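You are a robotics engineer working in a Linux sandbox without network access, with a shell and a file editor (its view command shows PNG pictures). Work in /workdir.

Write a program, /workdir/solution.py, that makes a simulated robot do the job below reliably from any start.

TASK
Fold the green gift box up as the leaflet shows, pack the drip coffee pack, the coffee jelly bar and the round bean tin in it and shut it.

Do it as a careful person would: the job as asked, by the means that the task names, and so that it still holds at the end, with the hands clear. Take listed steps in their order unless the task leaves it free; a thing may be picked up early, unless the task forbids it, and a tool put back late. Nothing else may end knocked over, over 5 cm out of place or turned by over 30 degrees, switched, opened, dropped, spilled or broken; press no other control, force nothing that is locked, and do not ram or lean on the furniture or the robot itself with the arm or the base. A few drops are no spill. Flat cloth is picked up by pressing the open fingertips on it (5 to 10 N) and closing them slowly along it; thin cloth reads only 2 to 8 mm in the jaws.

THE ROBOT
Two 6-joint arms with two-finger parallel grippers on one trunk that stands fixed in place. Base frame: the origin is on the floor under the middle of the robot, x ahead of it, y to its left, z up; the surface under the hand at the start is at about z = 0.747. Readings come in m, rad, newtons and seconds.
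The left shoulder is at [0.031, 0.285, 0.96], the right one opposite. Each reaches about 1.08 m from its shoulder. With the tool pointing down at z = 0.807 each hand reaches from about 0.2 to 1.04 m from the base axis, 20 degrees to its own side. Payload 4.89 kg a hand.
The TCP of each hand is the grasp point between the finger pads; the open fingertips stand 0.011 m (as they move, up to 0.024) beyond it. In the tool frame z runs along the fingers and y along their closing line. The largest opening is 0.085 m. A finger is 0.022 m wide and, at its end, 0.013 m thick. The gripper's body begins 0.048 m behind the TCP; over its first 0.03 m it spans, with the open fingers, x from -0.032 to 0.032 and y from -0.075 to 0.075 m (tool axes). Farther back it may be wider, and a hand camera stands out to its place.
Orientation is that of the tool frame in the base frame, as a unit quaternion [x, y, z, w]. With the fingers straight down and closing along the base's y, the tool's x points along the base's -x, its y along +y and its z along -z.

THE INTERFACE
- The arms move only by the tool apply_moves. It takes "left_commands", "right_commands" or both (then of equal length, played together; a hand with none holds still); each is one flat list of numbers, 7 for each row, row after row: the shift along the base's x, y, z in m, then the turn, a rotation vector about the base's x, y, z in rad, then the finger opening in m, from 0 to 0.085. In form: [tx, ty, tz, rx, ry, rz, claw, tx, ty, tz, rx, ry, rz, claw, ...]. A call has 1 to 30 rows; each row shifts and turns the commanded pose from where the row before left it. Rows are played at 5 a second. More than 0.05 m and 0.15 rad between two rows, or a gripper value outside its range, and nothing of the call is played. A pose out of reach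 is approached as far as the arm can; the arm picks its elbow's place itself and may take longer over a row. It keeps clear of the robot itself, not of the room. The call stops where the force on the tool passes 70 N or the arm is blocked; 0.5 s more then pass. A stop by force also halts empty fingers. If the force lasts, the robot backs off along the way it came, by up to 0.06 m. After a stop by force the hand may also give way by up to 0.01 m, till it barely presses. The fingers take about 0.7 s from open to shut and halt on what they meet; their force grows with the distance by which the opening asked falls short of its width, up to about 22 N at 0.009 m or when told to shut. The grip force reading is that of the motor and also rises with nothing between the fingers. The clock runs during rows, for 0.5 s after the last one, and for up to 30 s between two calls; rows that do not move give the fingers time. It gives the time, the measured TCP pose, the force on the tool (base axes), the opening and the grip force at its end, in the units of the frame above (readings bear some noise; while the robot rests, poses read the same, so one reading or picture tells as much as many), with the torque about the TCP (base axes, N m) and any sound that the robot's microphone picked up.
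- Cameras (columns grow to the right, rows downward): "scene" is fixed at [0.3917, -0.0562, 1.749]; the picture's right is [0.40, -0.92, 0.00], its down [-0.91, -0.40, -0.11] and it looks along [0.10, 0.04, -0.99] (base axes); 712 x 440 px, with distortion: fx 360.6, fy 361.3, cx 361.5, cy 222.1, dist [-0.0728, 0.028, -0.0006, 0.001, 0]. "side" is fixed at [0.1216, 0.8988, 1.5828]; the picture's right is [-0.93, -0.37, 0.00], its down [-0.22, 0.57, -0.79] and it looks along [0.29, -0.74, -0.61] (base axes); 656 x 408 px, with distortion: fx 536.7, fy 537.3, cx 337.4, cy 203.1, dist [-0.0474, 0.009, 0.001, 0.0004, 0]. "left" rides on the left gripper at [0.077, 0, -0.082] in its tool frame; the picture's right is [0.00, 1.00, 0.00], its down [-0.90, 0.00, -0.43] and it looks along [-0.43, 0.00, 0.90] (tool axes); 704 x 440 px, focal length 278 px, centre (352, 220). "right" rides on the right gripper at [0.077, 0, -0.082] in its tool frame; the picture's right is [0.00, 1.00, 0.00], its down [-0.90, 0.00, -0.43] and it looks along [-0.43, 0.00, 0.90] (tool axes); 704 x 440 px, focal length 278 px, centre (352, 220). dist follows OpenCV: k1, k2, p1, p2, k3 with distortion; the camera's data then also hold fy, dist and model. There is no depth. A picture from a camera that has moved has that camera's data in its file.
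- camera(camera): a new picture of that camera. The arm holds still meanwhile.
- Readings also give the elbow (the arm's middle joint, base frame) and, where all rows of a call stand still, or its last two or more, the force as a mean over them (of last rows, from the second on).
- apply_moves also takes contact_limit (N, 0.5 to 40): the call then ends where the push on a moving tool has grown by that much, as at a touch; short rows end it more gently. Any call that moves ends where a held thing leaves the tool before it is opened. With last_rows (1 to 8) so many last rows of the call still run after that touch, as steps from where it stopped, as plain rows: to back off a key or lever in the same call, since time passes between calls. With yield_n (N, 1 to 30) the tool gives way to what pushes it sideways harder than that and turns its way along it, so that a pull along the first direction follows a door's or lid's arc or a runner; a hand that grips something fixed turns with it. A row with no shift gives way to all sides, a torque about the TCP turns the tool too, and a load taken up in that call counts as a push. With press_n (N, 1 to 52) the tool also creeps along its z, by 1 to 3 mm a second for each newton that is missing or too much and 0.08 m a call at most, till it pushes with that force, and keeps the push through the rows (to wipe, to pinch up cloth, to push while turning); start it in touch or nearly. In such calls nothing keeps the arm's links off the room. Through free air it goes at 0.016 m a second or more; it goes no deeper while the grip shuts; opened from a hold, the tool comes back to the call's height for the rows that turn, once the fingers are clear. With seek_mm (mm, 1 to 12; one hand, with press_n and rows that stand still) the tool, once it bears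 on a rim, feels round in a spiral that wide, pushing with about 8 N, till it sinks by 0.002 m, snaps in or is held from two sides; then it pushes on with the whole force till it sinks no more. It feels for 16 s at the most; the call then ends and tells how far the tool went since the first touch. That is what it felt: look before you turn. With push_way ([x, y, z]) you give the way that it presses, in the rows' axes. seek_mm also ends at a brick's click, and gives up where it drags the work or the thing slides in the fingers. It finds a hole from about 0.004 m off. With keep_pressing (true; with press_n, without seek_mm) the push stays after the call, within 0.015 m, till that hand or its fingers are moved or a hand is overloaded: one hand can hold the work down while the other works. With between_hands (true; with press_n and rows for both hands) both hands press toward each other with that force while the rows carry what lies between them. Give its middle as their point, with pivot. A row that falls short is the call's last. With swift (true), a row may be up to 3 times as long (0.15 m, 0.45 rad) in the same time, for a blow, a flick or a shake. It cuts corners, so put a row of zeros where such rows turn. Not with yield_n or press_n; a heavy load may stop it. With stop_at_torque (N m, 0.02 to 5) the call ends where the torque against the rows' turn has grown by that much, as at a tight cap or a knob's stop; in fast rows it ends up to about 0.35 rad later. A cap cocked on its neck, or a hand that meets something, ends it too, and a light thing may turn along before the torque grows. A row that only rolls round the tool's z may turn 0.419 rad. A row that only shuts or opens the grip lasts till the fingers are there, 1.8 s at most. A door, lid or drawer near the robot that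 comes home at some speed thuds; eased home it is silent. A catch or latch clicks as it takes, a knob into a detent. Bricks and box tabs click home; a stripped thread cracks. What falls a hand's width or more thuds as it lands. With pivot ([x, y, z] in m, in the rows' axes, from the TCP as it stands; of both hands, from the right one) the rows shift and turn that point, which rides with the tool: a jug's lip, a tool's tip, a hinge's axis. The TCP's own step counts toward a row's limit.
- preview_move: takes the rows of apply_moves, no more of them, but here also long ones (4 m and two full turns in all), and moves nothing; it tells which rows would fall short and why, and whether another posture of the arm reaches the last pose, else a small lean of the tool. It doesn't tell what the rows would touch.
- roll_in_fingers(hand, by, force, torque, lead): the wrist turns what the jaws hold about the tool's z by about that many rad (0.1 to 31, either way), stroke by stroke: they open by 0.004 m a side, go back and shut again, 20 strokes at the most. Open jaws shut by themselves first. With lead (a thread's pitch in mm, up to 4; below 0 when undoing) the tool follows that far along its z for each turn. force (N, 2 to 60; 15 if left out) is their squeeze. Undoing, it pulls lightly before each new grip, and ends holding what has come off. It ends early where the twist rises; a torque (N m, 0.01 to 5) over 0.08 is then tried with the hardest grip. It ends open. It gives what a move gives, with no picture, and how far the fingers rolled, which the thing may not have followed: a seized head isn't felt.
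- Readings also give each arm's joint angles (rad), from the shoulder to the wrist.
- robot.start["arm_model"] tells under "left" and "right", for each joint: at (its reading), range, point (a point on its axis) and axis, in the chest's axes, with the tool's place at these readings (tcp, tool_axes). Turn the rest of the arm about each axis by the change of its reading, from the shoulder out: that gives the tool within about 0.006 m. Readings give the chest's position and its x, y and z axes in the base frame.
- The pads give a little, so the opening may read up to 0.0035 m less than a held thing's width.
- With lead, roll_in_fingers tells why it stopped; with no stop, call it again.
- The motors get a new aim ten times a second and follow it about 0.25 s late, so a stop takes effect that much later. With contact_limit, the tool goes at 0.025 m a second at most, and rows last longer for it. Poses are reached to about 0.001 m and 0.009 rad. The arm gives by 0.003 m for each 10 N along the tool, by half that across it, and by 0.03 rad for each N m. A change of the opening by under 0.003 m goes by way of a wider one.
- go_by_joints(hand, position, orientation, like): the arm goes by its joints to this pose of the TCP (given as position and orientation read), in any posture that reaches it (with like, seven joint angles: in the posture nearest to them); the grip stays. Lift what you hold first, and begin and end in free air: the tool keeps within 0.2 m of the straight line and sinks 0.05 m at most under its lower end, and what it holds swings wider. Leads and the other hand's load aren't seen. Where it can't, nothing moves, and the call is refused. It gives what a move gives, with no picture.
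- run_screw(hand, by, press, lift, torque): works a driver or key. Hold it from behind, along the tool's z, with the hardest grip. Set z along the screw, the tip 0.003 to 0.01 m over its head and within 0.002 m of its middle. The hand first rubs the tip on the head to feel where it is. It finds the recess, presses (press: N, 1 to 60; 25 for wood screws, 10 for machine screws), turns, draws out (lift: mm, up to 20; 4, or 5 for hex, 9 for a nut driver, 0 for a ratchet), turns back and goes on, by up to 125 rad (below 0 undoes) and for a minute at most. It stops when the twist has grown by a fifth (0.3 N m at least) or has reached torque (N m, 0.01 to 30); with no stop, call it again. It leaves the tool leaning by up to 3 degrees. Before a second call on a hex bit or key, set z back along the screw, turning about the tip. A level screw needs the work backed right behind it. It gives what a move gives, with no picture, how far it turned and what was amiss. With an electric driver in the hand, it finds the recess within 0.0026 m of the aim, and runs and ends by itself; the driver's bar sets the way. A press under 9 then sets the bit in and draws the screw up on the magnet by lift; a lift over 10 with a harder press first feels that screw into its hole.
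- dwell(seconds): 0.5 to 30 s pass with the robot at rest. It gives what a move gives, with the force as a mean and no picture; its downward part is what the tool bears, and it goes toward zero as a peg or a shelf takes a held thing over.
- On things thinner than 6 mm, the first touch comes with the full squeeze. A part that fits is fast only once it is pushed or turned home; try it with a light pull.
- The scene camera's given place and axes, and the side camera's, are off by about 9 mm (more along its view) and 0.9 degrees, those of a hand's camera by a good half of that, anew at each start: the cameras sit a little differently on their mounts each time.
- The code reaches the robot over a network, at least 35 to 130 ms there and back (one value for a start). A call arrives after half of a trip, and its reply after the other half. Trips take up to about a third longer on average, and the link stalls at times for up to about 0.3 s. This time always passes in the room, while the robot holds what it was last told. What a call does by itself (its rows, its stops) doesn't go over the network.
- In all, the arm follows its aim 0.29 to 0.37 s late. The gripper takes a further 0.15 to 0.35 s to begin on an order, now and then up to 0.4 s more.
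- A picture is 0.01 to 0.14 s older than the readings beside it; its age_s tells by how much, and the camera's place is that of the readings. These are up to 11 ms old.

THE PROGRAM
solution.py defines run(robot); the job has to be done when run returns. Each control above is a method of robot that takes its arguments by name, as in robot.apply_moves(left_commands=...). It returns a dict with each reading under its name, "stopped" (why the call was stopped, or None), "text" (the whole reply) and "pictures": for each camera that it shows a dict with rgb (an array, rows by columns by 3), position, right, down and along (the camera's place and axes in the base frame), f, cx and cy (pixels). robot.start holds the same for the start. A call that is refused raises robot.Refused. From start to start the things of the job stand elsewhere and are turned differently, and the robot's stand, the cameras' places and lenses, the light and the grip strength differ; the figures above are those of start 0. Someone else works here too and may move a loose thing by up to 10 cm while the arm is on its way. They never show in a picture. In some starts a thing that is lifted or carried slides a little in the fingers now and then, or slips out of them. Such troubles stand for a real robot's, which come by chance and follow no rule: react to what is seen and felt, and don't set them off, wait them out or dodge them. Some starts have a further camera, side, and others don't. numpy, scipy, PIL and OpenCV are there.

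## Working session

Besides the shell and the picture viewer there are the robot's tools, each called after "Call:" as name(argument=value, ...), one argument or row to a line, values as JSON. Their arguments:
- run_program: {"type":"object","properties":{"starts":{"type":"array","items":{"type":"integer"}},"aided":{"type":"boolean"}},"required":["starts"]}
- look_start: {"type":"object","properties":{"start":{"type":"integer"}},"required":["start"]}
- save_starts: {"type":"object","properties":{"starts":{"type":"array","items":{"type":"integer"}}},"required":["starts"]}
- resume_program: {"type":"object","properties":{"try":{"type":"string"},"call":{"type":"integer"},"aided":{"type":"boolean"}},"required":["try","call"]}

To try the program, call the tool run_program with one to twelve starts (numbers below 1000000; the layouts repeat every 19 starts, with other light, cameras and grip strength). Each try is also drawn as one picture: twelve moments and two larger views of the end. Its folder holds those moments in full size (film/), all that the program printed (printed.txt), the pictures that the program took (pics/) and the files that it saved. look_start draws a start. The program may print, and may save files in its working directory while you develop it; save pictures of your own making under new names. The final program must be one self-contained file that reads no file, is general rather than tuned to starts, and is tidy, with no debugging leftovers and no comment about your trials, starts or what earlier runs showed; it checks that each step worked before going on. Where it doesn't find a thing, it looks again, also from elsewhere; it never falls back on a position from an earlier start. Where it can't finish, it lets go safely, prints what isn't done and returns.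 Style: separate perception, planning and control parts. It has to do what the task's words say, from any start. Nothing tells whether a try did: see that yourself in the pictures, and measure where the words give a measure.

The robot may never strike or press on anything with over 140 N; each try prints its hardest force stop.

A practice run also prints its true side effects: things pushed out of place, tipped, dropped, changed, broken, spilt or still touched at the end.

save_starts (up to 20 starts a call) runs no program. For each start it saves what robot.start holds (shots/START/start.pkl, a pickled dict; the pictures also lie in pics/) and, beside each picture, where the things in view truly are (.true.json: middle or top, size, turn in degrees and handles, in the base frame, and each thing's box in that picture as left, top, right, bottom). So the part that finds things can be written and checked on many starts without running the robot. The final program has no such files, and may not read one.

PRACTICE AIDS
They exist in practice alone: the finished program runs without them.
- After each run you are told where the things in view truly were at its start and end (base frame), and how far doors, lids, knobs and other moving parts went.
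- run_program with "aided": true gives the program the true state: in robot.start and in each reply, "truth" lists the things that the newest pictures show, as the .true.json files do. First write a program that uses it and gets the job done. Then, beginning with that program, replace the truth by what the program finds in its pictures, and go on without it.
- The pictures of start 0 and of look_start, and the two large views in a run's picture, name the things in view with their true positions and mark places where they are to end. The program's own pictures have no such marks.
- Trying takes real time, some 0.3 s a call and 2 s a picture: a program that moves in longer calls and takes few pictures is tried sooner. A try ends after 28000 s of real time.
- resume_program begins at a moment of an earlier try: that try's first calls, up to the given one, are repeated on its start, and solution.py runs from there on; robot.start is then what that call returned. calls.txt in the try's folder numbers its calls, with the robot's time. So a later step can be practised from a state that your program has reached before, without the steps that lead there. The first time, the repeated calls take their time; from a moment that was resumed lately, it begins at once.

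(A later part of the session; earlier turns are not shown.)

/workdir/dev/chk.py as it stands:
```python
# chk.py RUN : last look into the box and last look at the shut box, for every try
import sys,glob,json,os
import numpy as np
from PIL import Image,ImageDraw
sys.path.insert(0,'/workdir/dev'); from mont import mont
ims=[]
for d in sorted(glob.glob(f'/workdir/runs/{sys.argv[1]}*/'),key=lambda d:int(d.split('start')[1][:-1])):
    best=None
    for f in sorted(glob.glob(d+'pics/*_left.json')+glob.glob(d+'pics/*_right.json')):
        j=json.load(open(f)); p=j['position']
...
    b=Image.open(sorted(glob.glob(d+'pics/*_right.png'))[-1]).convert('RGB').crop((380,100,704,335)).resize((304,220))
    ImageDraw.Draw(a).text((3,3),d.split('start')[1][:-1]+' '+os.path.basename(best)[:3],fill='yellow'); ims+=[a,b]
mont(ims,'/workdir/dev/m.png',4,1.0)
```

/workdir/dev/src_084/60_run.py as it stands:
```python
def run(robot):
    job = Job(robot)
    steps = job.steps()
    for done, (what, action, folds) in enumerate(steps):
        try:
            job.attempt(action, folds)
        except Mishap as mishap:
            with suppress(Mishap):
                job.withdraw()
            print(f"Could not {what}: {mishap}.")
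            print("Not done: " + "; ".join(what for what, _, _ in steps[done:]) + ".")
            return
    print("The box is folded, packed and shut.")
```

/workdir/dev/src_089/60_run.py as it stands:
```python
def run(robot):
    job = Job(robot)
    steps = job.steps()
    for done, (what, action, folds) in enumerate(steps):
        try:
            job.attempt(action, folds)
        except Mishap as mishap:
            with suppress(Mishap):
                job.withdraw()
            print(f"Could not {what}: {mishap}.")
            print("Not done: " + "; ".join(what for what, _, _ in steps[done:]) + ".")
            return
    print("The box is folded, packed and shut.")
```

```bash
cd /workdir && cmp solution.py dev/final_089.py && echo same && python3 dev/chk.py 089 && ls && ls runs 2>/dev/null | tail -5
```

```text
same
__pycache__
dev
log.txt
pics
runs
shots
solution.py
src
start0
089_start347
089_start348
089_start349
089_start350
089_start351
```

View /workdir/dev/m.png

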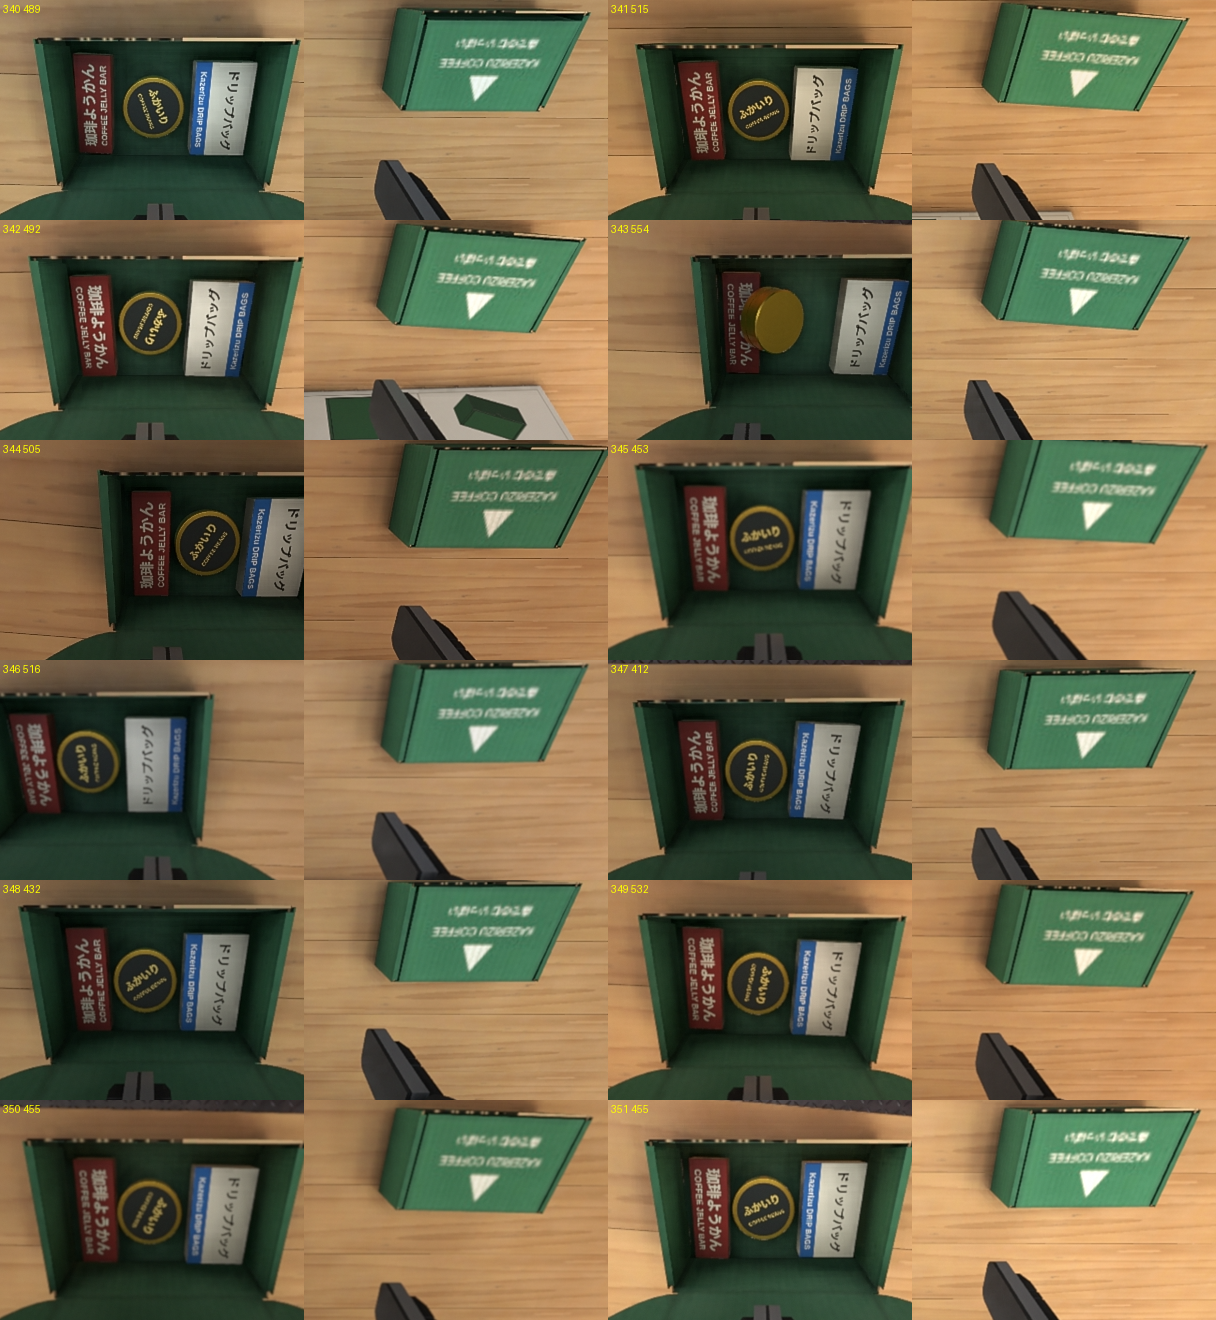

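```bash
cd /workdir && ls runs/089_start343 runs/089_start343/pics | head -120; cat runs/089_start343/printed.txt; cat dev/chk.py
```

```text
runs/089_start343:
calls.txt
film
film.png
pics
printed.txt
solution.py

runs/089_start343/pics:
000_left.json
000_left.png
000_right.json
000_right.png
000_scene.json
000_scene.png
000_side.json
000_side.png
002_left.json
002_left.png
003_right.json
003_right.png
006_left.json
006_left.png
008_right.json
008_right.png
009_left.json
009_left.png
012_right.json
012_right.png
014_scene.json
014_scene.png
015_right.json
015_right.png
016_left.json
016_left.png
017_side.json
017_side.png
018_scene.json
018_scene.png
019_left.json
019_left.png
020_right.json
020_right.png
022_left.json
022_left.png
025_left.json
025_left.png
039_scene.json
039_scene.png
040_left.json
040_left.png
041_right.json
041_right.png
042_scene.json
042_scene.png
043_left.json
043_left.png
044_right.json
044_right.png
046_scene.json
046_scene.png
047_left.json
047_left.png
048_right.json
048_right.png
061_scene.json
061_scene.png
062_left.json
062_left.png
063_right.json
063_right.png
077_scene.json
077_scene.png
078_left.json
078_left.png
079_right.json
079_right.png
092_scene.json
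092_scene.png
093_left.json
093_left.png
094_right.json
094_right.png
098_scene.json
098_scene.png
099_left.json
099_left.png
100_right.json
100_right.png
105_scene.json
105_scene.png
106_left.json
106_left.png
107_right.json
107_right.png
115_scene.json
115_scene.png
116_left.json
116_left.png
117_right.json
117_right.png
119_scene.json
119_scene.png
120_left.json
120_left.png
121_right.json
121_right.png
125_scene.json
125_scene.png
126_left.json
126_left.png
127_right.json
127_right.png
143_scene.json
143_scene.png
144_left.json
144_left.png
145_right.json
145_right.png
154_scene.json
Trouble: stopped in row 7 (right hand): the held thing left the tool.
Trouble: the round bean tin is not where it was.
Trouble: the round bean tin is not where it was.
The box is folded, packed and shut.
# chk.py RUN : last look into the box and last look at the shut box, for every try
import sys,glob,json,os
import numpy as np
from PIL import Image,ImageDraw
sys.path.insert(0,'/workdir/dev'); from mont import mont
ims=[]
for d in sorted(glob.glob(f'/workdir/runs/{sys.argv[1]}*/'),key=lambda d:int(d.split('start')[1][:-1])):
    best=None
    for f in sorted(glob.glob(d+'pics/*_left.json')+glob.glob(d+'pics/*_right.json')):
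        j=json.load(open(f)); p=j['position']
        if abs(p[2]-(0.747+0.165+0.024+0.082-0.0))<0.007 and abs(p[1]-0.06)<0.1 and abs(j['along'][1])<0.06 and abs(j['along'][0]-0.43)<0.03: best=f
    a=Image.open(best.replace('.json','.png')).convert('RGB').crop((200,50,504,270)).rotate(0)
    b=Image.open(sorted(glob.glob(d+'pics/*_right.png'))[-1]).convert('RGB').crop((380,100,704,335)).resize((304,220))
    ImageDraw.Draw(a).text((3,3),d.split('start')[1][:-1]+' '+os.path.basename(best)[:3],fill='yellow'); ims+=[a,b]
mont(ims,'/workdir/dev/m.png',4,1.0)
```

```bash
cd /workdir; grep -n "left the tool" runs/089_start343/calls.txt | head; sed -n '455,560p' runs/089_start343/calls.txt | cut -c1-170
```

```text
455 640.1 s camera
456 640.2 s camera
457 642.3 s apply_moves
458 642.4 s camera
459 642.5 s camera
460 642.6 s camera
461 645.6 s apply_moves
462 645.6 s camera
463 645.8 s camera
464 645.9 s camera
465 648.2 s apply_moves
466 648.3 s camera
467 648.4 s camera
468 648.6 s camera
469 651.4 s apply_moves
470 651.5 s camera
471 653.6 s apply_moves
472 654.7 s apply_moves
473 655.6 s go_by_joints
474 656.5 s apply_moves
475 658.2 s apply_moves
476 658.2 s camera
477 658.4 s camera
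478 658.5 s camera
479 661.7 s apply_moves
480 661.7 s camera
481 661.9 s camera
482 662.0 s camera
483 664.5 s apply_moves
484 664.7 s camera
485 664.8 s camera
486 664.9 s camera
487 667.8 s apply_moves
488 667.9 s camera
489 668.0 s camera
490 668.1 s camera
491 670.4 s apply_moves
492 670.5 s camera
493 672.1 s apply_moves
494 672.1 s camera
495 674.2 s apply_moves
496 675.9 s apply_moves
497 678.0 s apply_moves
498 679.1 s apply_moves
499 681.0 s apply_moves
500 681.1 s camera
501 681.2 s camera
502 681.4 s camera
503 684.4 s apply_moves
504 687.5 s apply_moves
505 689.6 s apply_moves
506 690.7 s apply_moves
507 691.8 s apply_moves
508 693.1 s apply_moves
509 693.2 s camera
510 693.3 s camera
511 693.4 s camera
512 695.9 s apply_moves
513 696.0 s camera
514 696.1 s camera
515 696.3 s camera
516 699.4 s apply_moves
517 701.0 s apply_moves
518 703.1 s apply_moves
519 705.4 s apply_moves
520 706.7 s apply_moves
521 707.6 s go_by_joints
522 708.7 s apply_moves
523 708.8 s camera
524 708.9 s camera
525 709.1 s camera
526 711.5 s apply_moves
527 711.5 s camera
528 711.7 s camera
529 711.8 s camera
530 715.4 s apply_moves
531 718.9 s apply_moves
532 719.0 s camera
533 719.2 s camera
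534 719.3 s camera
535 721.1 s apply_moves
536 723.4 s apply_moves
537 724.2 s apply_moves
538 724.3 s camera
539 724.4 s camera
540 724.6 s camera
541 726.7 s apply_moves
542 728.8 s apply_moves
543 729.9 s apply_moves
544 731.1 s apply_moves
545 734.2 s apply_moves
546 735.3 s apply_moves
547 735.3 s camera
548 735.5 s camera
549 735.6 s camera
550 739.9 s apply_moves
551 739.9 s camera
552 740.1 s camera
553 740.2 s camera
554 742.1 s apply_moves
555 743.6 s apply_moves
556 747.5 s apply_moves
557 749.6 s apply_moves
558 752.7 s apply_moves
559 761.3 s dwell
560 763.2 s apply_moves
```

```bash
cd /workdir && wc -l src/*.py && grep -n "def " src/50_job.py src/60_run.py
```

```text
   97 src/00_head.py
  175 src/10_model.py
  360 src/20_vision.py
  384 src/30_plan.py
  110 src/40_control.py
  655 src/50_job.py
   13 src/60_run.py
 1794 total
src/50_job.py:9:def strip_parts(hand):
src/50_job.py:13:def distance(one, other):
src/50_job.py:17:def check(condition, trouble):
src/50_job.py:25:    def __init__(self, robot):
src/50_job.py:35:    def steps(self):
src/50_job.py:53:    def attempt(self, action, folds, tries=4):
src/50_job.py:67:    def park(self, *hands):
src/50_job.py:70:    def free_hands(self):
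src/50_job.py:73:    def expect(self, folds):
src/50_job.py:76:    def look(self, *unsure):
src/50_job.py:92:    def close_in(self, plan):
src/50_job.py:104:    def withdraw(self):
src/50_job.py:127:    def hold_front(self, hand, wall, **style):
src/50_job.py:143:    def check_hold(self):
src/50_job.py:146:    def let_front_go(self):
src/50_job.py:156:    def survey(self):
src/50_job.py:176:    def find(self, *kinds):
src/50_job.py:189:    def pick(self, good):
src/50_job.py:216:    def check_grip(self, hand, kind):
src/50_job.py:219:    def carry(self, path):
src/50_job.py:223:    def put_down(self, place, slack, level=0.0):
src/50_job.py:235:    def clear_table(self):
src/50_job.py:253:    def raise_front(self):
src/50_job.py:288:    def place_blank(self):
src/50_job.py:302:    def slide(self, route):
src/50_job.py:310:    def fold_walls(self):
src/50_job.py:340:    def fold_ears(self, hand):
src/50_job.py:360:    def raise_side(self, hand):
src/50_job.py:366:        def arc(*stops):
src/50_job.py:383:    def square_walls(self, hand):
src/50_job.py:397:    def roll_side(self, hand):
src/50_job.py:408:        def path(*stops):
src/50_job.py:435:    def place_box(self):
src/50_job.py:440:    def move_box(self, goal):
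src/50_job.py:449:    def pack(self, kind):
src/50_job.py:469:    def find_inside(self, kind, hand, v):
src/50_job.py:478:    def bring(self, good):
src/50_job.py:492:    def nudge(self, good, hand, end):
src/50_job.py:504:    def push(self, good, hand, end):
src/50_job.py:511:    def drag(self, hand, good, shift, force):
src/50_job.py:520:    def draw_back(self, good):
src/50_job.py:531:    def fold_flaps(self):
src/50_job.py:540:    def fold_wings(self):
src/50_job.py:548:        def both(stops, **how):
src/50_job.py:552:        def leave(hand):
src/50_job.py:583:    def clamp_lid(self):
src/50_job.py:591:    def check_clamp(self):
src/50_job.py:594:    def fold_tuck(self):
src/50_job.py:610:    def shut_lid(self):
src/50_job.py:632:    def square_box(self):
src/50_job.py:636:        def stops(gap, *heights):
src/50_job.py:645:    def press_lid_home(self, hand):
src/60_run.py:1:def run(robot):
```

```bash
cd /workdir && cat src/50_job.py src/60_run.py
```

```text
# ======================================================================================
# The job
# ======================================================================================

PINCHED = 0.0008                        # an opening over this has card between the fingers
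LID_PARTS = ("back", "lid", "tuck", "left wing", "right wing")


def strip_parts(hand):
    return tuple(f"{hand} {part}" for part in ("outer", "bridge", "inner"))


def distance(one, other):
    return float(np.hypot(one.x - other.x, one.y - other.y))


def check(condition, trouble):
    if not condition:
        raise Mishap(trouble)


class Job:
    """The steps of the job. Each checks its own result and raises Mishap if it is not there."""

    def __init__(self, robot):
        self.arms, self.eyes = Arms(robot), Eyes(robot)
        self.box = self.layout = None
        self.holder = None              # the hand that pinches the front wall
        self.carrier = None             # the hand that carries a good
        self.load = None                # that good, where it lay
        self.slots = SLOTS              # where the goods go in the box
        self.fallen = set()             # the kinds that may have tumbled, since carrying them went wrong
        self.clicks_before = {}         # side -> the clicks heard before its wall was first rolled over

    def steps(self):
        """What each step is to do, its action, and the folds that it may change."""
        ears = {hand: (f"{hand} front ear", f"{hand} back ear", "back") for hand in HANDS}
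        return [
            ("find the blank", self.survey, ()),
            ("move the goods out of the way", self.clear_table, ()),
            ("raise the front wall", self.raise_front, ("front",)),
            ("slide the blank into place", self.place_blank, ("front",)),
            ("fold the front and back walls", self.fold_walls, ("front", "back")),
            *[(f"fold the {hand} ears in", partial(self.fold_ears, hand), ears[hand]) for hand in ("right", "left")],
            *[(f"raise the {hand} wall", partial(self.raise_side, hand), strip_parts(hand)) for hand in HANDS],
            *[(f"roll the {hand} wall over", partial(self.roll_side, hand), strip_parts(hand)) for hand in HANDS],
            ("slide the box into place", self.place_box, ()),
            *[(f"pack the {kind.name}", partial(self.pack, kind), ()) for kind in GOODS],
            ("fold the lid's wings and tuck flap", self.fold_flaps, LID_PARTS),
            ("shut the lid", self.shut_lid, LID_PARTS),
        ]

    def attempt(self, action, folds, tries=4):
        for tried in range(tries):
            try:
                if tried:
                    self.withdraw()
                if tried and self.layout is not None:
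                    self.look(*folds)
                return action()
            except Mishap as mishap:
                print(f"Trouble: {mishap}.")
        raise Mishap("it failed at every try")

    # ---- Looking, and getting about

    def park(self, *hands):
        self.arms.move({hand: lookout(self.box, hand) for hand in hands or HANDS})

    def free_hands(self):
        return [hand for hand in HANDS if self.arms.aim[hand].tip[2] > TABLE + 0.22 and hand != self.carrier]

    def expect(self, folds):
        self.box = self.box.changed(folds)

    def look(self, *unsure):
        """Finds the box anew; if the pictures do not settle it, from other places too. Returns the views."""
        views = []
        for elsewhere in (None, (0.16, -0.05, 0.33), (0.3, 0.05, 0.36)):
            if elsewhere and self.free_hands():
                self.arms.move({hand: lookout(self.box, hand, *elsewhere) for hand in self.free_hands()})
            views = self.eyes.views() + views[:3]
            for view in views[:3]:
                view.keep_to(self.layout.backdrop)
            for far in (False, True):
                box, agreement, doubt = fit_box(views, self.box, unsure, far)
                if agreement > 0.55 and doubt < 0.002:
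                    self.box = box
                    return views
        raise Mishap("the box was not seen as it should be")

    def close_in(self, plan):
        """Takes the hands to the poses that `plan` gives for the box, and follows the box if it has been moved."""
        for _ in range(4):
            known = self.box
            self.arms.move(plan(known))
            self.look()
            if distance(known, self.box) < 0.007 and abs(known.yaw - self.box.yaw) < 3:
                self.box = known
                return
            self.arms.move({hand: self.arms.aim[hand].shifted(0.08 * Z) for hand in plan(known)})
        raise Mishap("the box does not stay where it is")

    def withdraw(self):
        """Lets go of everything, a carried good where it came from, and takes both hands up and clear.
        A move that fails does not keep the next from being tried."""
        arms = self.arms
        if self.carrier:
            self.fallen.add(self.load.kind)
        for hand in HANDS:
            if hand == self.carrier and arms.width(hand) > 0.01:
                with suppress(Mishap):
                    back = good_grip(self.load, hand, HIGH, arms.aim[hand].heading)
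                    arms.go(hand, [arms.at_level(hand, back.tip[2]), back, back.shifted((LOW - HIGH) * Z)])
                    arms.shift(hand, -(LOW + 0.001) * Z, contact_limit=4)
            if arms.aim[hand].tip[2] < TABLE + 0.22:
                with suppress(Mishap):
                    if arms.width(hand) > PINCHED:
                        arms.grip(hand, min(WIDE, arms.width(hand) + 0.015))
                    arms.lift_off(hand, arms.aim[hand].rot.apply(-0.06 * Z))
                with suppress(Mishap):
                    arms.go(hand, within_reach(hand, arms.at_level(hand, max(TABLE + 0.25, arms.aim[hand].tip[2]))))
        self.holder = self.carrier = None
        if self.box is not None:
            self.park()

    def hold_front(self, hand, wall, **style):
        """Pinches the front wall and brings it to an angle; `style` goes to front_grip."""
        arms = self.arms
        if self.holder != hand:
            self.let_front_go()
            angle, width = max(70, self.box.value("front")), 0.04 if self.box.value("front") > 70 else 0.06
            self.close_in(lambda box: {hand: [front_grip(box, hand, angle, 0, width, **{**style, "height": height})
                                              for height in (0.16, 0.1)]})
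            arms.go(hand, front_grip(self.box, hand, angle, 0, width, **style), speed=0.1)
            arms.grip(hand, 0.0)
            self.holder = hand
        arms.go(hand, front_grip(self.box, hand, wall, **style), speed=0.1)
        self.check_hold()
        self.expect({"front": wall})
        self.look()

    def check_hold(self):
        check(self.arms.width(self.holder) > PINCHED, "the front wall is not between the fingers")

    def let_front_go(self):
        if self.holder is not None:
            hand, self.holder = self.holder, None
            self.arms.grip(hand, 0.04)
            self.arms.shift(hand, self.arms.aim[hand].rot.apply(-0.07 * Z))
            self.arms.shift(hand, 0.08 * Z)
            self.park(hand)

    # ---- The table

    def survey(self):
        """Finds the blank, and from views of it all round learns the cameras' errors and the free table."""
        blank = find_blank(self.eyes.first_views()) if self.box is None else None
        for place in (Placed(0.6, 0.0), Placed(0.45, 0.15), Placed(0.7, -0.1)):
            if blank is None:
                self.arms.move({hand: lookout(place, hand, 0.3, height=0.33) for hand in HANDS})
                blank = find_blank(self.eyes.views())
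        check(blank is not None, "the blank was not seen")
        self.box, middle, views = blank, Placed(*blank.point(0.05, 0, 0)[:2]), []
        for hand in HANDS:
            for heading in (65, -65):
                self.arms.move({hand: lookout(middle, hand, 0.03, 0, 0.24, heading * SIDE[hand]),
                                OTHER[hand]: lookout(middle, OTHER[hand], 0.33, -0.03, 0.3)}, spin=42)
                views += self.eyes.views(hand, *([OTHER[hand]] if heading > 0 else []))
        self.park()
        views += self.eyes.views(*self.eyes.mounts)
        blank = self.eyes.calibrate(views)
        check(blank is not None, "the views of the blank do not agree")
        self.box, self.layout = blank, Layout(find_table(views, blank), blank)

    def find(self, *kinds):
        """The goods of these kinds, sought from ever other places until all are seen."""
        found = {}
        for elsewhere in (None, (0.42, 0, 0.3), (0.3, 0.15, 0.3), (0.12, -0.1, 0.33)):
            if elsewhere:
                self.arms.move({hand: lookout(self.box, hand, *elsewhere) for hand in self.free_hands()})
            views = self.eyes.views()
            found = {kind: found.get(kind) or find_good(views, kind, self.layout.table, kind in self.fallen)
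                     for kind in kinds}
            if all(found.values()):
                return list(found.values())
        raise Mishap("not seen: " + ", ".join(kind.name for kind, good in found.items() if good is None))

    def pick(self, good):
        """Picks a good up after a last look from close by, and returns the hand that has it."""
        arms, kind = self.arms, good.kind
        hand, height, heading = "left" if good.y > self.box.y else "right", 0.15, 0.0
        for _ in range(6):
            arms.go(hand, good_grip(good, hand, height, heading, WIDE))
            heading = arms.aim[hand].heading
            known, good = good, find_good(self.eyes.views(hand), kind, around(good, 0.16), kind in self.fallen)
            check(good is not None, f"the {kind.name} is not where it was")
            check(has_room(good, self.box, 0.07), f"the {kind.name} lies too near the box")
            if height < 0.1 and distance(known, good) < 0.005:
                break
            if height < 0.1:
                arms.go(hand, good_grip(known, hand, 0.15, heading, WIDE))
            height = 0.05 if distance(known, good) < 0.03 and height > 0.1 else 0.15
        else:
            raise Mishap(f"the {kind.name} does not stay where it is")
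        width = good.kind.width + 0.02
        arms.go(hand, good_grip(good, hand, 0.025, heading, width), rest=1)
        touched = arms.go(hand, good_grip(good, hand, 0, heading, width), contact_limit=6)
        check(not touched, f"the fingers met something beside the {kind.name}")
        arms.grip(hand, 0.0)
        self.check_grip(hand, good.kind)
        self.carrier, self.load = hand, good
        self.carry(good_grip(good, hand, LOW, heading))
        return hand

    def check_grip(self, hand, kind):
        check(abs(self.arms.width(hand) - kind.width) < 0.005, f"the {kind.name} is not in the fingers")

    def carry(self, path):
        self.arms.go(self.carrier, path, speed=0.18, carrying=True)
        self.check_grip(self.carrier, self.load.kind)

    def put_down(self, place, slack, level=0.0):
        """Lowers the carried good to a level above the table, opens by `slack` and rises. It may touch down
        early if it has slid in the fingers, or if they meet another good."""
        arms, hand = self.arms, self.carrier
        arms.go(hand, good_grip(place, hand, level - 0.001), contact_limit=4, carrying=True)
        above = arms.measured(hand).tip[2] - good_grip(place, hand).tip[2]
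        check(above < 0.035, f"the {place.kind.name} does not go down")
        self.carrier = None
        arms.grip(hand, place.kind.width + slack)
        arms.go(hand, good_grip(place, hand, 0.04, width=place.kind.width + slack), speed=0.1)
        arms.go(hand, good_grip(place, hand, 0.12, width=place.kind.width + slack))

    def clear_table(self):
        """Parks the goods that lie where the blank or the fingers will pass."""
        for _ in range(6):
            goods, zone = self.find(*GOODS), self.layout.keep_clear(self.box)
            in_the_way = [good for good in goods if (footprint(good, 0.005) & zone).any()]
            if not in_the_way:
                return
            good = max(in_the_way, key=lambda good: distance(good, self.box))
            place = self.layout.parking_place(good, [other for other in goods if other is not good], zone)
            check(place is not None, f"there is no room for the {good.kind.name}")
            self.carry(good_grip(place, self.pick(good), LOW))
            self.put_down(place, 0.02)
            self.park()
            self.look()
        raise Mishap("the goods are still in the way")

    # ---- The front and the back wall

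    def raise_front(self):
        """Lifts the flat wall by its edge, then pushes it up from below; the other hand holds the floor."""
        if self.box.value("front") > 40:
            return
        arms = self.arms
        hand = "left" if sin(self.box.yaw) < 0.1 else "right"
        other, v = OTHER[hand], LIFT_V * SIDE[hand] * (1 if cos(self.box.yaw) > 0 else -1)
        self.close_in(lambda box: {hand: edge_finger(box, v, -0.135, 0.08),
                                   other: floor_hold(box, other, v).shifted(0.08 * Z)})
        for _ in range(5):
            arms.hold_down(other, floor_hold(self.box, other, v), 13)
            if self.box.value("front") >= 13:
                break
            # A first small lift leaves the edge a little above the table, where the finger's face can carry it.
            top, rests_at = (0.02, 3) if self.box.value("front") < 2 else (0.042, 22)
            arms.go(hand, edge_finger(self.box, v, -FRONT_U - 0.005, 0.012))
            arms.go(hand, edge_finger(self.box, v, -FRONT_U - 0.005, -0.004), speed=0.03, rest=1)
            arms.go(hand, edge_ramp(self.box, v, top), speed=0.03)
            arms.wait(4)
            arms.go(hand, edge_finger(self.box, v, -0.135, 0.06))
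            arms.lift_off(other, 0.015 * Z)
            self.box = self.box.moved(0.007, 0).changed({"front": rests_at})
            self.look("front")
        else:
            raise Mishap("the front wall's edge did not come up")
        arms.go(hand, wall_push(self.box, v), speed=0.1)
        arms.wait(3)
        arms.shift(hand, self.box.way(-0.03, 0, 0.06))
        arms.lift_off(other)
        arms.move({side: arms.aim[side].shifted(0.1 * Z) for side in HANDS})
        self.park()
        self.expect({"front": 52})
        self.look("front")
        check(self.box.value("front") > 40, "the front wall did not stay up")

    def place_blank(self):
        """Slides and turns the blank by its front wall to where both hands can work on it."""
        goal = self.layout.folding_place(self.box)
        route = self.layout.route(self.box, goal)
        hand = "left" if np.mean([stop.point(-FLOOR_U, 0, 0)[1] for stop in route]) > goal.y else "right"
        span = route[-1].yaw - route[0].yaw
        roll = min((-90, 90), key=lambda roll: abs(wrap(self.box.yaw - SIDE[hand] * roll) + span / 2))
< truncated lines 295-364 >
....aim[other]

        def arc(*stops):
            return [strip_finger(box, hand, *stop) for stop in stops]

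        arms.go(hand, arc((0.2, 35), (0.16, 7)))
        arms.go(other, level.turned(turn(box.way(1, 0, 0), s * 8), box.point(0, -s * FLOOR_V, 0)), speed=0.1)
        arms.go(hand, arc((0.14, 8), (0.12, 10)), speed=0.1)
        arms.go(other, level, speed=0.1)
        # The finger keeps near the strip's free end until that is steeper than the hand, or it jams on a knuckle.
        rise = arc((0.11, 15), (0.107, 25), (0.104, 42), (0.09, 58), (0.07, 70), (0.054, 79), (0.047, 91, 38))
        arms.go(hand, rise, speed=0.1)
        arms.wait(5)
        arms.go(hand, rise[-2:1:-1] + arc((0.14, 20), (0.2, 35)))
        self.park(hand)
        self.expect({f"{hand} outer": 48})
        self.look(f"{hand} outer")
        check(self.box.value(f"{hand} outer") > 35, f"the {hand} wall did not stay up")

    def square_walls(self, hand):
        """With the front wall pinched upright, draws the back wall upright by its ear and keeps both ears down."""
        arms, box = self.arms, self.box
        arms.go(hand, [box.hand((-0.02, SIDE[hand] * 0.17, 0.22), DOWN, 0.068),
                       *[ear_press(box, hand, u, z) for u, z in ((0, 0.2), (0.02, 0.1), (0.033, 0.078))]])
        arms.go(hand, ear_press(box, hand, 0.033, 0.069), speed=0.05)
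        arms.press(hand, 4)
        for _ in range(3):
            arms.shift(hand, box.way(-0.012, 0, 0), speed=0.02, rest=3, press_n=5, push_way=[0, 0, -1])
        arms.press(hand, 12, keep=True, rest=8)
        pressed_to = arms.measured(hand).tip[2] - ear_press(box, hand, 0, EAR_TOP).tip[2]
        check(-0.006 < pressed_to < 0.003, f"the {hand} ears are not held down")
        self.expect({"back": 86})

    def roll_side(self, hand):
        """Rolls a side strip over the ears and presses its tabs home. The ears pass under it only while the front
        and the back wall stand upright, which the other hand sees to until one side is locked."""
        arms, other = self.arms, OTHER[hand]
        locked = self.box.value(f"{other} inner") > 70
        self.hold_front("left" if locked else hand, 89)
        if not locked:
            self.square_walls(other)
            self.let_front_go()
        clicks, box = self.clicks_before.setdefault(hand, arms.clicks), self.box

        def path(*stops):
            return [roll_finger(box, hand, *stop) for stop in stops]

        arms.go(hand, path((0.24, 0.14), (0.21, 0.075)))
        arms.go(hand, path((0.18, 0.078), (0.145, 0.102), (0.11, 0.115), (0.085, 0.112), (0.065, 0.098), (0.055, 0.08),
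                           (0.055, 0.06)), speed=0.08)
        arms.go(hand, path((0.058, 0.045, 0.036), (0.064, 0.03, 0.029)), speed=0.05)
        for stop in path((0.072, 0.018, 0.02), (0.080, 0.014, 0.012), (0.084, 0.014, 0.008), (0.0865, 0.014, 0.003)):
            arms.go(hand, stop, speed=0.03, rest=3)
        check(arms.width(hand) < 0.011, f"the {hand} inner wall did not come flat")
        arms.go(hand, path((0.074, 0.014, 0.03)), rest=2)
        arms.go(hand, path((0.074, 0.09, 0.03), (0.09, 0.11, 0.03)))
        arms.go(hand, rim_press(box, hand, 0.09), rest=2)
        arms.go(hand, rim_press(box, hand, 0.072), speed=0.05)
        for force in (8, 16, 25):
            if force == 8 or arms.clicks < clicks + 2:
                arms.press(hand, force)
        arms.lift_off(hand)
        if not locked:
            arms.lift_off(other, 0.05 * Z)
            arms.shift(other, box.way(-0.03, SIDE[other] * 0.03, 0.06))
        self.let_front_go()
        self.park()
        self.expect(dict.fromkeys((*strip_parts(hand), f"{hand} front ear", f"{hand} back ear"), 90))
        check(arms.clicks >= clicks + 2, f"the {hand} tabs did not click home")
        self.look("back")

    def place_box(self):
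        goal = self.layout.packing_place(self.box)
        if distance(self.box, goal) > 0.015 or abs(self.box.yaw) > 8:
            self.move_box(goal)

    def move_box(self, goal):
        """Slides the folded box by the top of its front wall, above any goods in it."""
        self.hold_front("left", 89, height=0.042)
        self.slide([goal])
        self.look()
        check(distance(self.box, goal) < 0.02, "the box did not arrive")

    # ---- Packing and shutting

    def pack(self, kind):
        """Sets a good down in the box where the fingers have room, and slides it to its place."""
        hand, v, nudges = "left", 0.0, 0
        for _ in range(8):
            good = self.find_inside(kind, hand, v)
            if good is None:
                self.park()
                good, = self.find(kind)
                if is_in_box(good, self.box):       # it lies on another good, which leaves the lid room enough
                    return
                hand, v = self.bring(good), self.slots[kind][0]
                continue
            if kind == GOODS[0]:
                self.slots = slots_from(good, self.box)
            v, nudges = self.slots[kind][1], nudges + 1
            if nudges > 5 or not self.nudge(good, hand, v):
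                self.park(hand)
                return
        raise Mishap(f"the {kind.name} is not in the box")

    def find_inside(self, kind, hand, v):
        """The good of this kind in the box, or None. It takes two views to tell how a fallen one lies."""
        views, fallen = [], kind in self.fallen
        for place in (-0.05, 0.05) if fallen else (v,):
            self.arms.go(hand, over_box(self.box, place), rest=1)
            views += [view for view in self.look() if view.name == hand]
        good = find_good(views, kind, around(self.box, FLOOR_V), fallen, 0.12)
        return good if good is not None and is_in_box(good, self.box) else None

    def bring(self, good):
        """Takes a good from the table into the box, and returns the hand that did it."""
        kind = good.kind
        if not has_room(good, self.box):
            self.move_box(away_from(good, self.box))
            good, = self.find(kind)
        hand = self.pick(good)
        self.carry(way_to_box(self.arms.aim[hand], hand, self.box, self.load.kind))
        self.look()
        slot = in_box(self.box, self.load.kind, self.slots[kind][0])
        self.carry([good_grip(slot, hand, height) for height in (HIGH, 0.075)])
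        self.put_down(slot, 0.005, BETWEEN if kind == TIN else 2 * HALF_CARD)
        return hand

    def nudge(self, good, hand, end):
        """Does what a good in the box needs most, and returns whether it needed anything."""
        if good.kind.is_tall:                       # a push would only lean it on the wall
            self.drag(hand, good, toppling(self.box, good, end), 4)
        elif is_under_tuck(good, self.box):
            self.draw_back(good)
        elif not is_in_place(good, self.box, end):
            self.push(good, hand, end)
        else:
            return False
        return True

    def push(self, good, hand, end):
        arms, (first, last, back) = self.arms, good_push(self.box, good, end)
        arms.go(hand, [first.shifted(back + above * Z) for above in (0.08, 0.015)], speed=0.15, rest=1)
        if not arms.go(hand, first.shifted(back), contact_limit=5):
            arms.go(hand, [first, last, last, last.shifted(back), last.shifted(back + 0.02 * Z)], speed=0.04)
        arms.go(hand, arms.at_level(hand, first.tip[2] + HIGH))

    def drag(self, hand, good, shift, force):
        """Takes a good's top along under a fingertip."""
        arms, top = self.arms, good_top(self.box, good)
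        arms.go(hand, [top.shifted(above * Z) for above in (0.1, 0.025)], rest=1)
        arms.go(hand, top.shifted(0.002 * Z), contact_limit=4)
        arms.press(hand, force)
        arms.shift(hand, shift, speed=0.03, rest=3, press_n=force, push_way=[0, 0, -1])
        arms.lift_off(hand, HIGH * Z)

    def draw_back(self, good):
        """Drags a good away from the front wall. The other hand holds the box, which would slide instead."""
        arms, hand = self.arms, "left" if self.box.local(good.centre)[1] > 0 else "right"
        other, hold = OTHER[hand], rim_hold(self.box, OTHER[hand])
        self.park()
        arms.go(other, hold.shifted(0.1 * Z))
        arms.hold_down(other, hold, 12)
        self.drag(hand, good, self.box.way(0.012, 0, 0), 3)
        arms.lift_off(other, 0.1 * Z)
        self.park()

    def fold_flaps(self):
        if lid_angle(self.box) < 15:
            self.place_box()
        if self.box.value("tuck") < 45:
            self.fold_wings()
        else:
            self.clamp_lid()
        self.fold_tuck()

    def fold_wings(self):
        """Folds both wings in and leads them between the side walls, where they stay. Ends with the lid clamped."""
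        arms = self.arms
        wings = {hand: self.box.value(f"{hand} wing") for hand in HANDS}
        wings = {hand: 93 if wing > FOLDED else wing for hand, wing in wings.items()}
        self.close_in(lambda box: {hand: way_to_wing(box, hand, wings[hand]) for hand in HANDS})
        box = self.box

        def both(stops, **how):
            arms.move({hand: [wing_fork(state, hand, wings[hand] if wing is None else wing, width)
                              for state, wing, width in stops] for hand in HANDS}, **how)

        def leave(hand):
            fork = partial(wing_fork, with_lid(box, AJAR - 1), hand, 93, 0.03)
            arms.go(hand, fork(aside=0.001), rest=2)
            arms.go(hand, fork(aside=0.008), speed=0.05)
            arms.go(hand, [fork(0.04, 0.008), fork(0.055, 0.09)], speed=0.12)

        both([(box, None, 0.04)], speed=0.1)
        if lid_angle(box) > 15 and min(wings.values()) < FOLDED:
            both([(box, None, 0.0)], rest=3)
            both([(with_lid(box, shut), None, 0.0) for shut in np.linspace(lid_angle(box), 0, 6)], speed=0.08)
            box = with_lid(box, 0)
        both([(box, None, 0.005)], rest=3)
        inward = [wing for wing in (20, 40, 60, 80, 100, 94) if wing > min(wings.values())]
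        both([(box, wing, 0.005) for wing in inward], speed=0.1, spin=34)
        both([(box, 94, 0.0)], rest=3)
        check(all(arms.width(hand) > PINCHED for hand in HANDS), "a wing is not between the fingers")
        if lid_angle(box) < 40:
            both([(with_lid(box, shut), 93, 0.0) for shut in np.linspace(lid_angle(box), 59, 7)[1:]], speed=0.08)
            arms.wait(8)
            box = with_lid(box, 59)
        both([(with_lid(box, shut), 93, 0.0) for shut in np.linspace(lid_angle(box), AJAR - 1, 4)[1:]], speed=0.08)
        leave("left")
        self.box = with_lid(box, AJAR, **{"left wing": 87, "right wing": 93})
        self.look()
        self.box = with_lid(self.box, AJAR)
        self.clamp_lid()
        leave("right")
        self.expect({"right wing": 87})
        self.look("right wing")
        check(self.box.value("right wing") > FOLDED, "the right wing is outside its wall")

    def clamp_lid(self):
        """The left hand holds the lid still, leaving room for the tuck flap's swing."""
        arms, clamp = self.arms, partial(lid_clamp, self.box, "left")
        arms.go("left", [clamp(0.13), clamp(0.06)])
        arms.go("left", clamp(0), speed=0.06)
        arms.grip("left", WING_DEPTH - 0.008)
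        self.check_clamp()

    def check_clamp(self):
        check(self.arms.width("left") > WING_DEPTH - 0.006, "the lid and its left wing are not between the fingers")

    def fold_tuck(self):
        """Folds the tuck flap far enough to set its crease. The finger stays on it when the lid is let go."""
        arms, box, start = self.arms, with_lid(self.box, AJAR), self.box.value("tuck")
        arms.go("right", [tuck_finger(box, "right", start, gap=0.04).shifted(box.way(0, -0.13, 0.02)),
                          tuck_finger(box, "right", start, gap=0.03)])
        arms.go("right", [tuck_finger(box, "right", tuck, back=25 if tuck > 100 else 20)
                          for tuck in (start, 10, 30, 50, 70, 90, 110, 125, 135) if tuck >= start], speed=0.08)
        arms.wait(7)
        arms.go("right", [tuck_finger(box, "right", tuck, 0.037) for tuck in (115, 95)], speed=0.08)
        self.check_clamp()
        arms.grip("left", 0.072)
        arms.shift("left", arms.aim["left"].rot.apply(-0.12 * Z), speed=0.1)
        self.park("left")
        self.box = with_lid(box, 37, tuck=97)
        self.look()

    def shut_lid(self):
        """Swings the tuck flap's edge in behind the front wall and, without letting go, presses the lid down.
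        Only a flap that is inside keeps the lid from springing up again."""
        arms, hand = self.arms, "right"
        path = lid_closing(self.box, hand)
        if hand in self.free_hands():
            astride = path[0].opened(WIDE)
            arms.go(hand, [astride.shifted(astride.rot.apply(-away * Z)) for away in (0.08, 0.03)])
            arms.go(hand, astride, speed=0.05)
            arms.grip(hand, path[0].width)
        arms.go(hand, path, speed=0.04, spin=15)
        arms.wait(8)
        arms.shift(hand, 0.08 * Z)
        self.park()
        arms.wait(3)
        self.box = with_lid(self.box, 90, **dict.fromkeys(LID_PARTS[2:], 88))
        self.look("lid", "tuck", "left wing", "right wing")
        check(min(lid_angle(self.box), self.box.value("tuck")) > 77, "the lid is not shut with its tuck flap inside")
        check(all(self.box.value(f"{side} wing") > FOLDED for side in HANDS), "a wing is outside its wall")
        self.square_box()
        self.press_lid_home(hand)

    def square_box(self):
        """Brings the back wall upright, which may lean out a little, by a light squeeze against the front wall."""
        arms = self.arms

        def stops(gap, *heights):
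            return {hand: [wall_stop(self.box, hand, gap).shifted(above * Z) for above in heights] for hand in HANDS}

        arms.move(stops(0.02, 0.12, 0))
        arms.move(stops(-0.001, 0), contact_limit=6)
        arms.wait(5)
        arms.move(stops(0.02, 0, 0.12), speed=0.1)
        self.park()

    def press_lid_home(self, hand):
        """The last few degrees do not show in the pictures, so they are felt."""
        arms, level = self.arms, lid_edge(self.box)
        arms.go(hand, [level.shifted(above * Z) for above in (0.1, 0.03)])
        arms.go(hand, level, contact_limit=15)
        above = arms.measured(hand).tip[2] - level.tip[2]
        arms.shift(hand, 0.08 * Z)
        self.park(hand)
        check(above < 0.003, "something keeps the lid from coming level")


def run(robot):
    job = Job(robot)
    steps = job.steps()
    for done, (what, action, folds) in enumerate(steps):
        try:
            job.attempt(action, folds)
        except Mishap as mishap:
            with suppress(Mishap):
                job.withdraw()
            print(f"Could not {what}: {mishap}.")
            print("Not done: " + "; ".join(what for what, _, _ in steps[done:]) + ".")
            return
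    print("The box is folded, packed and shut.")
```

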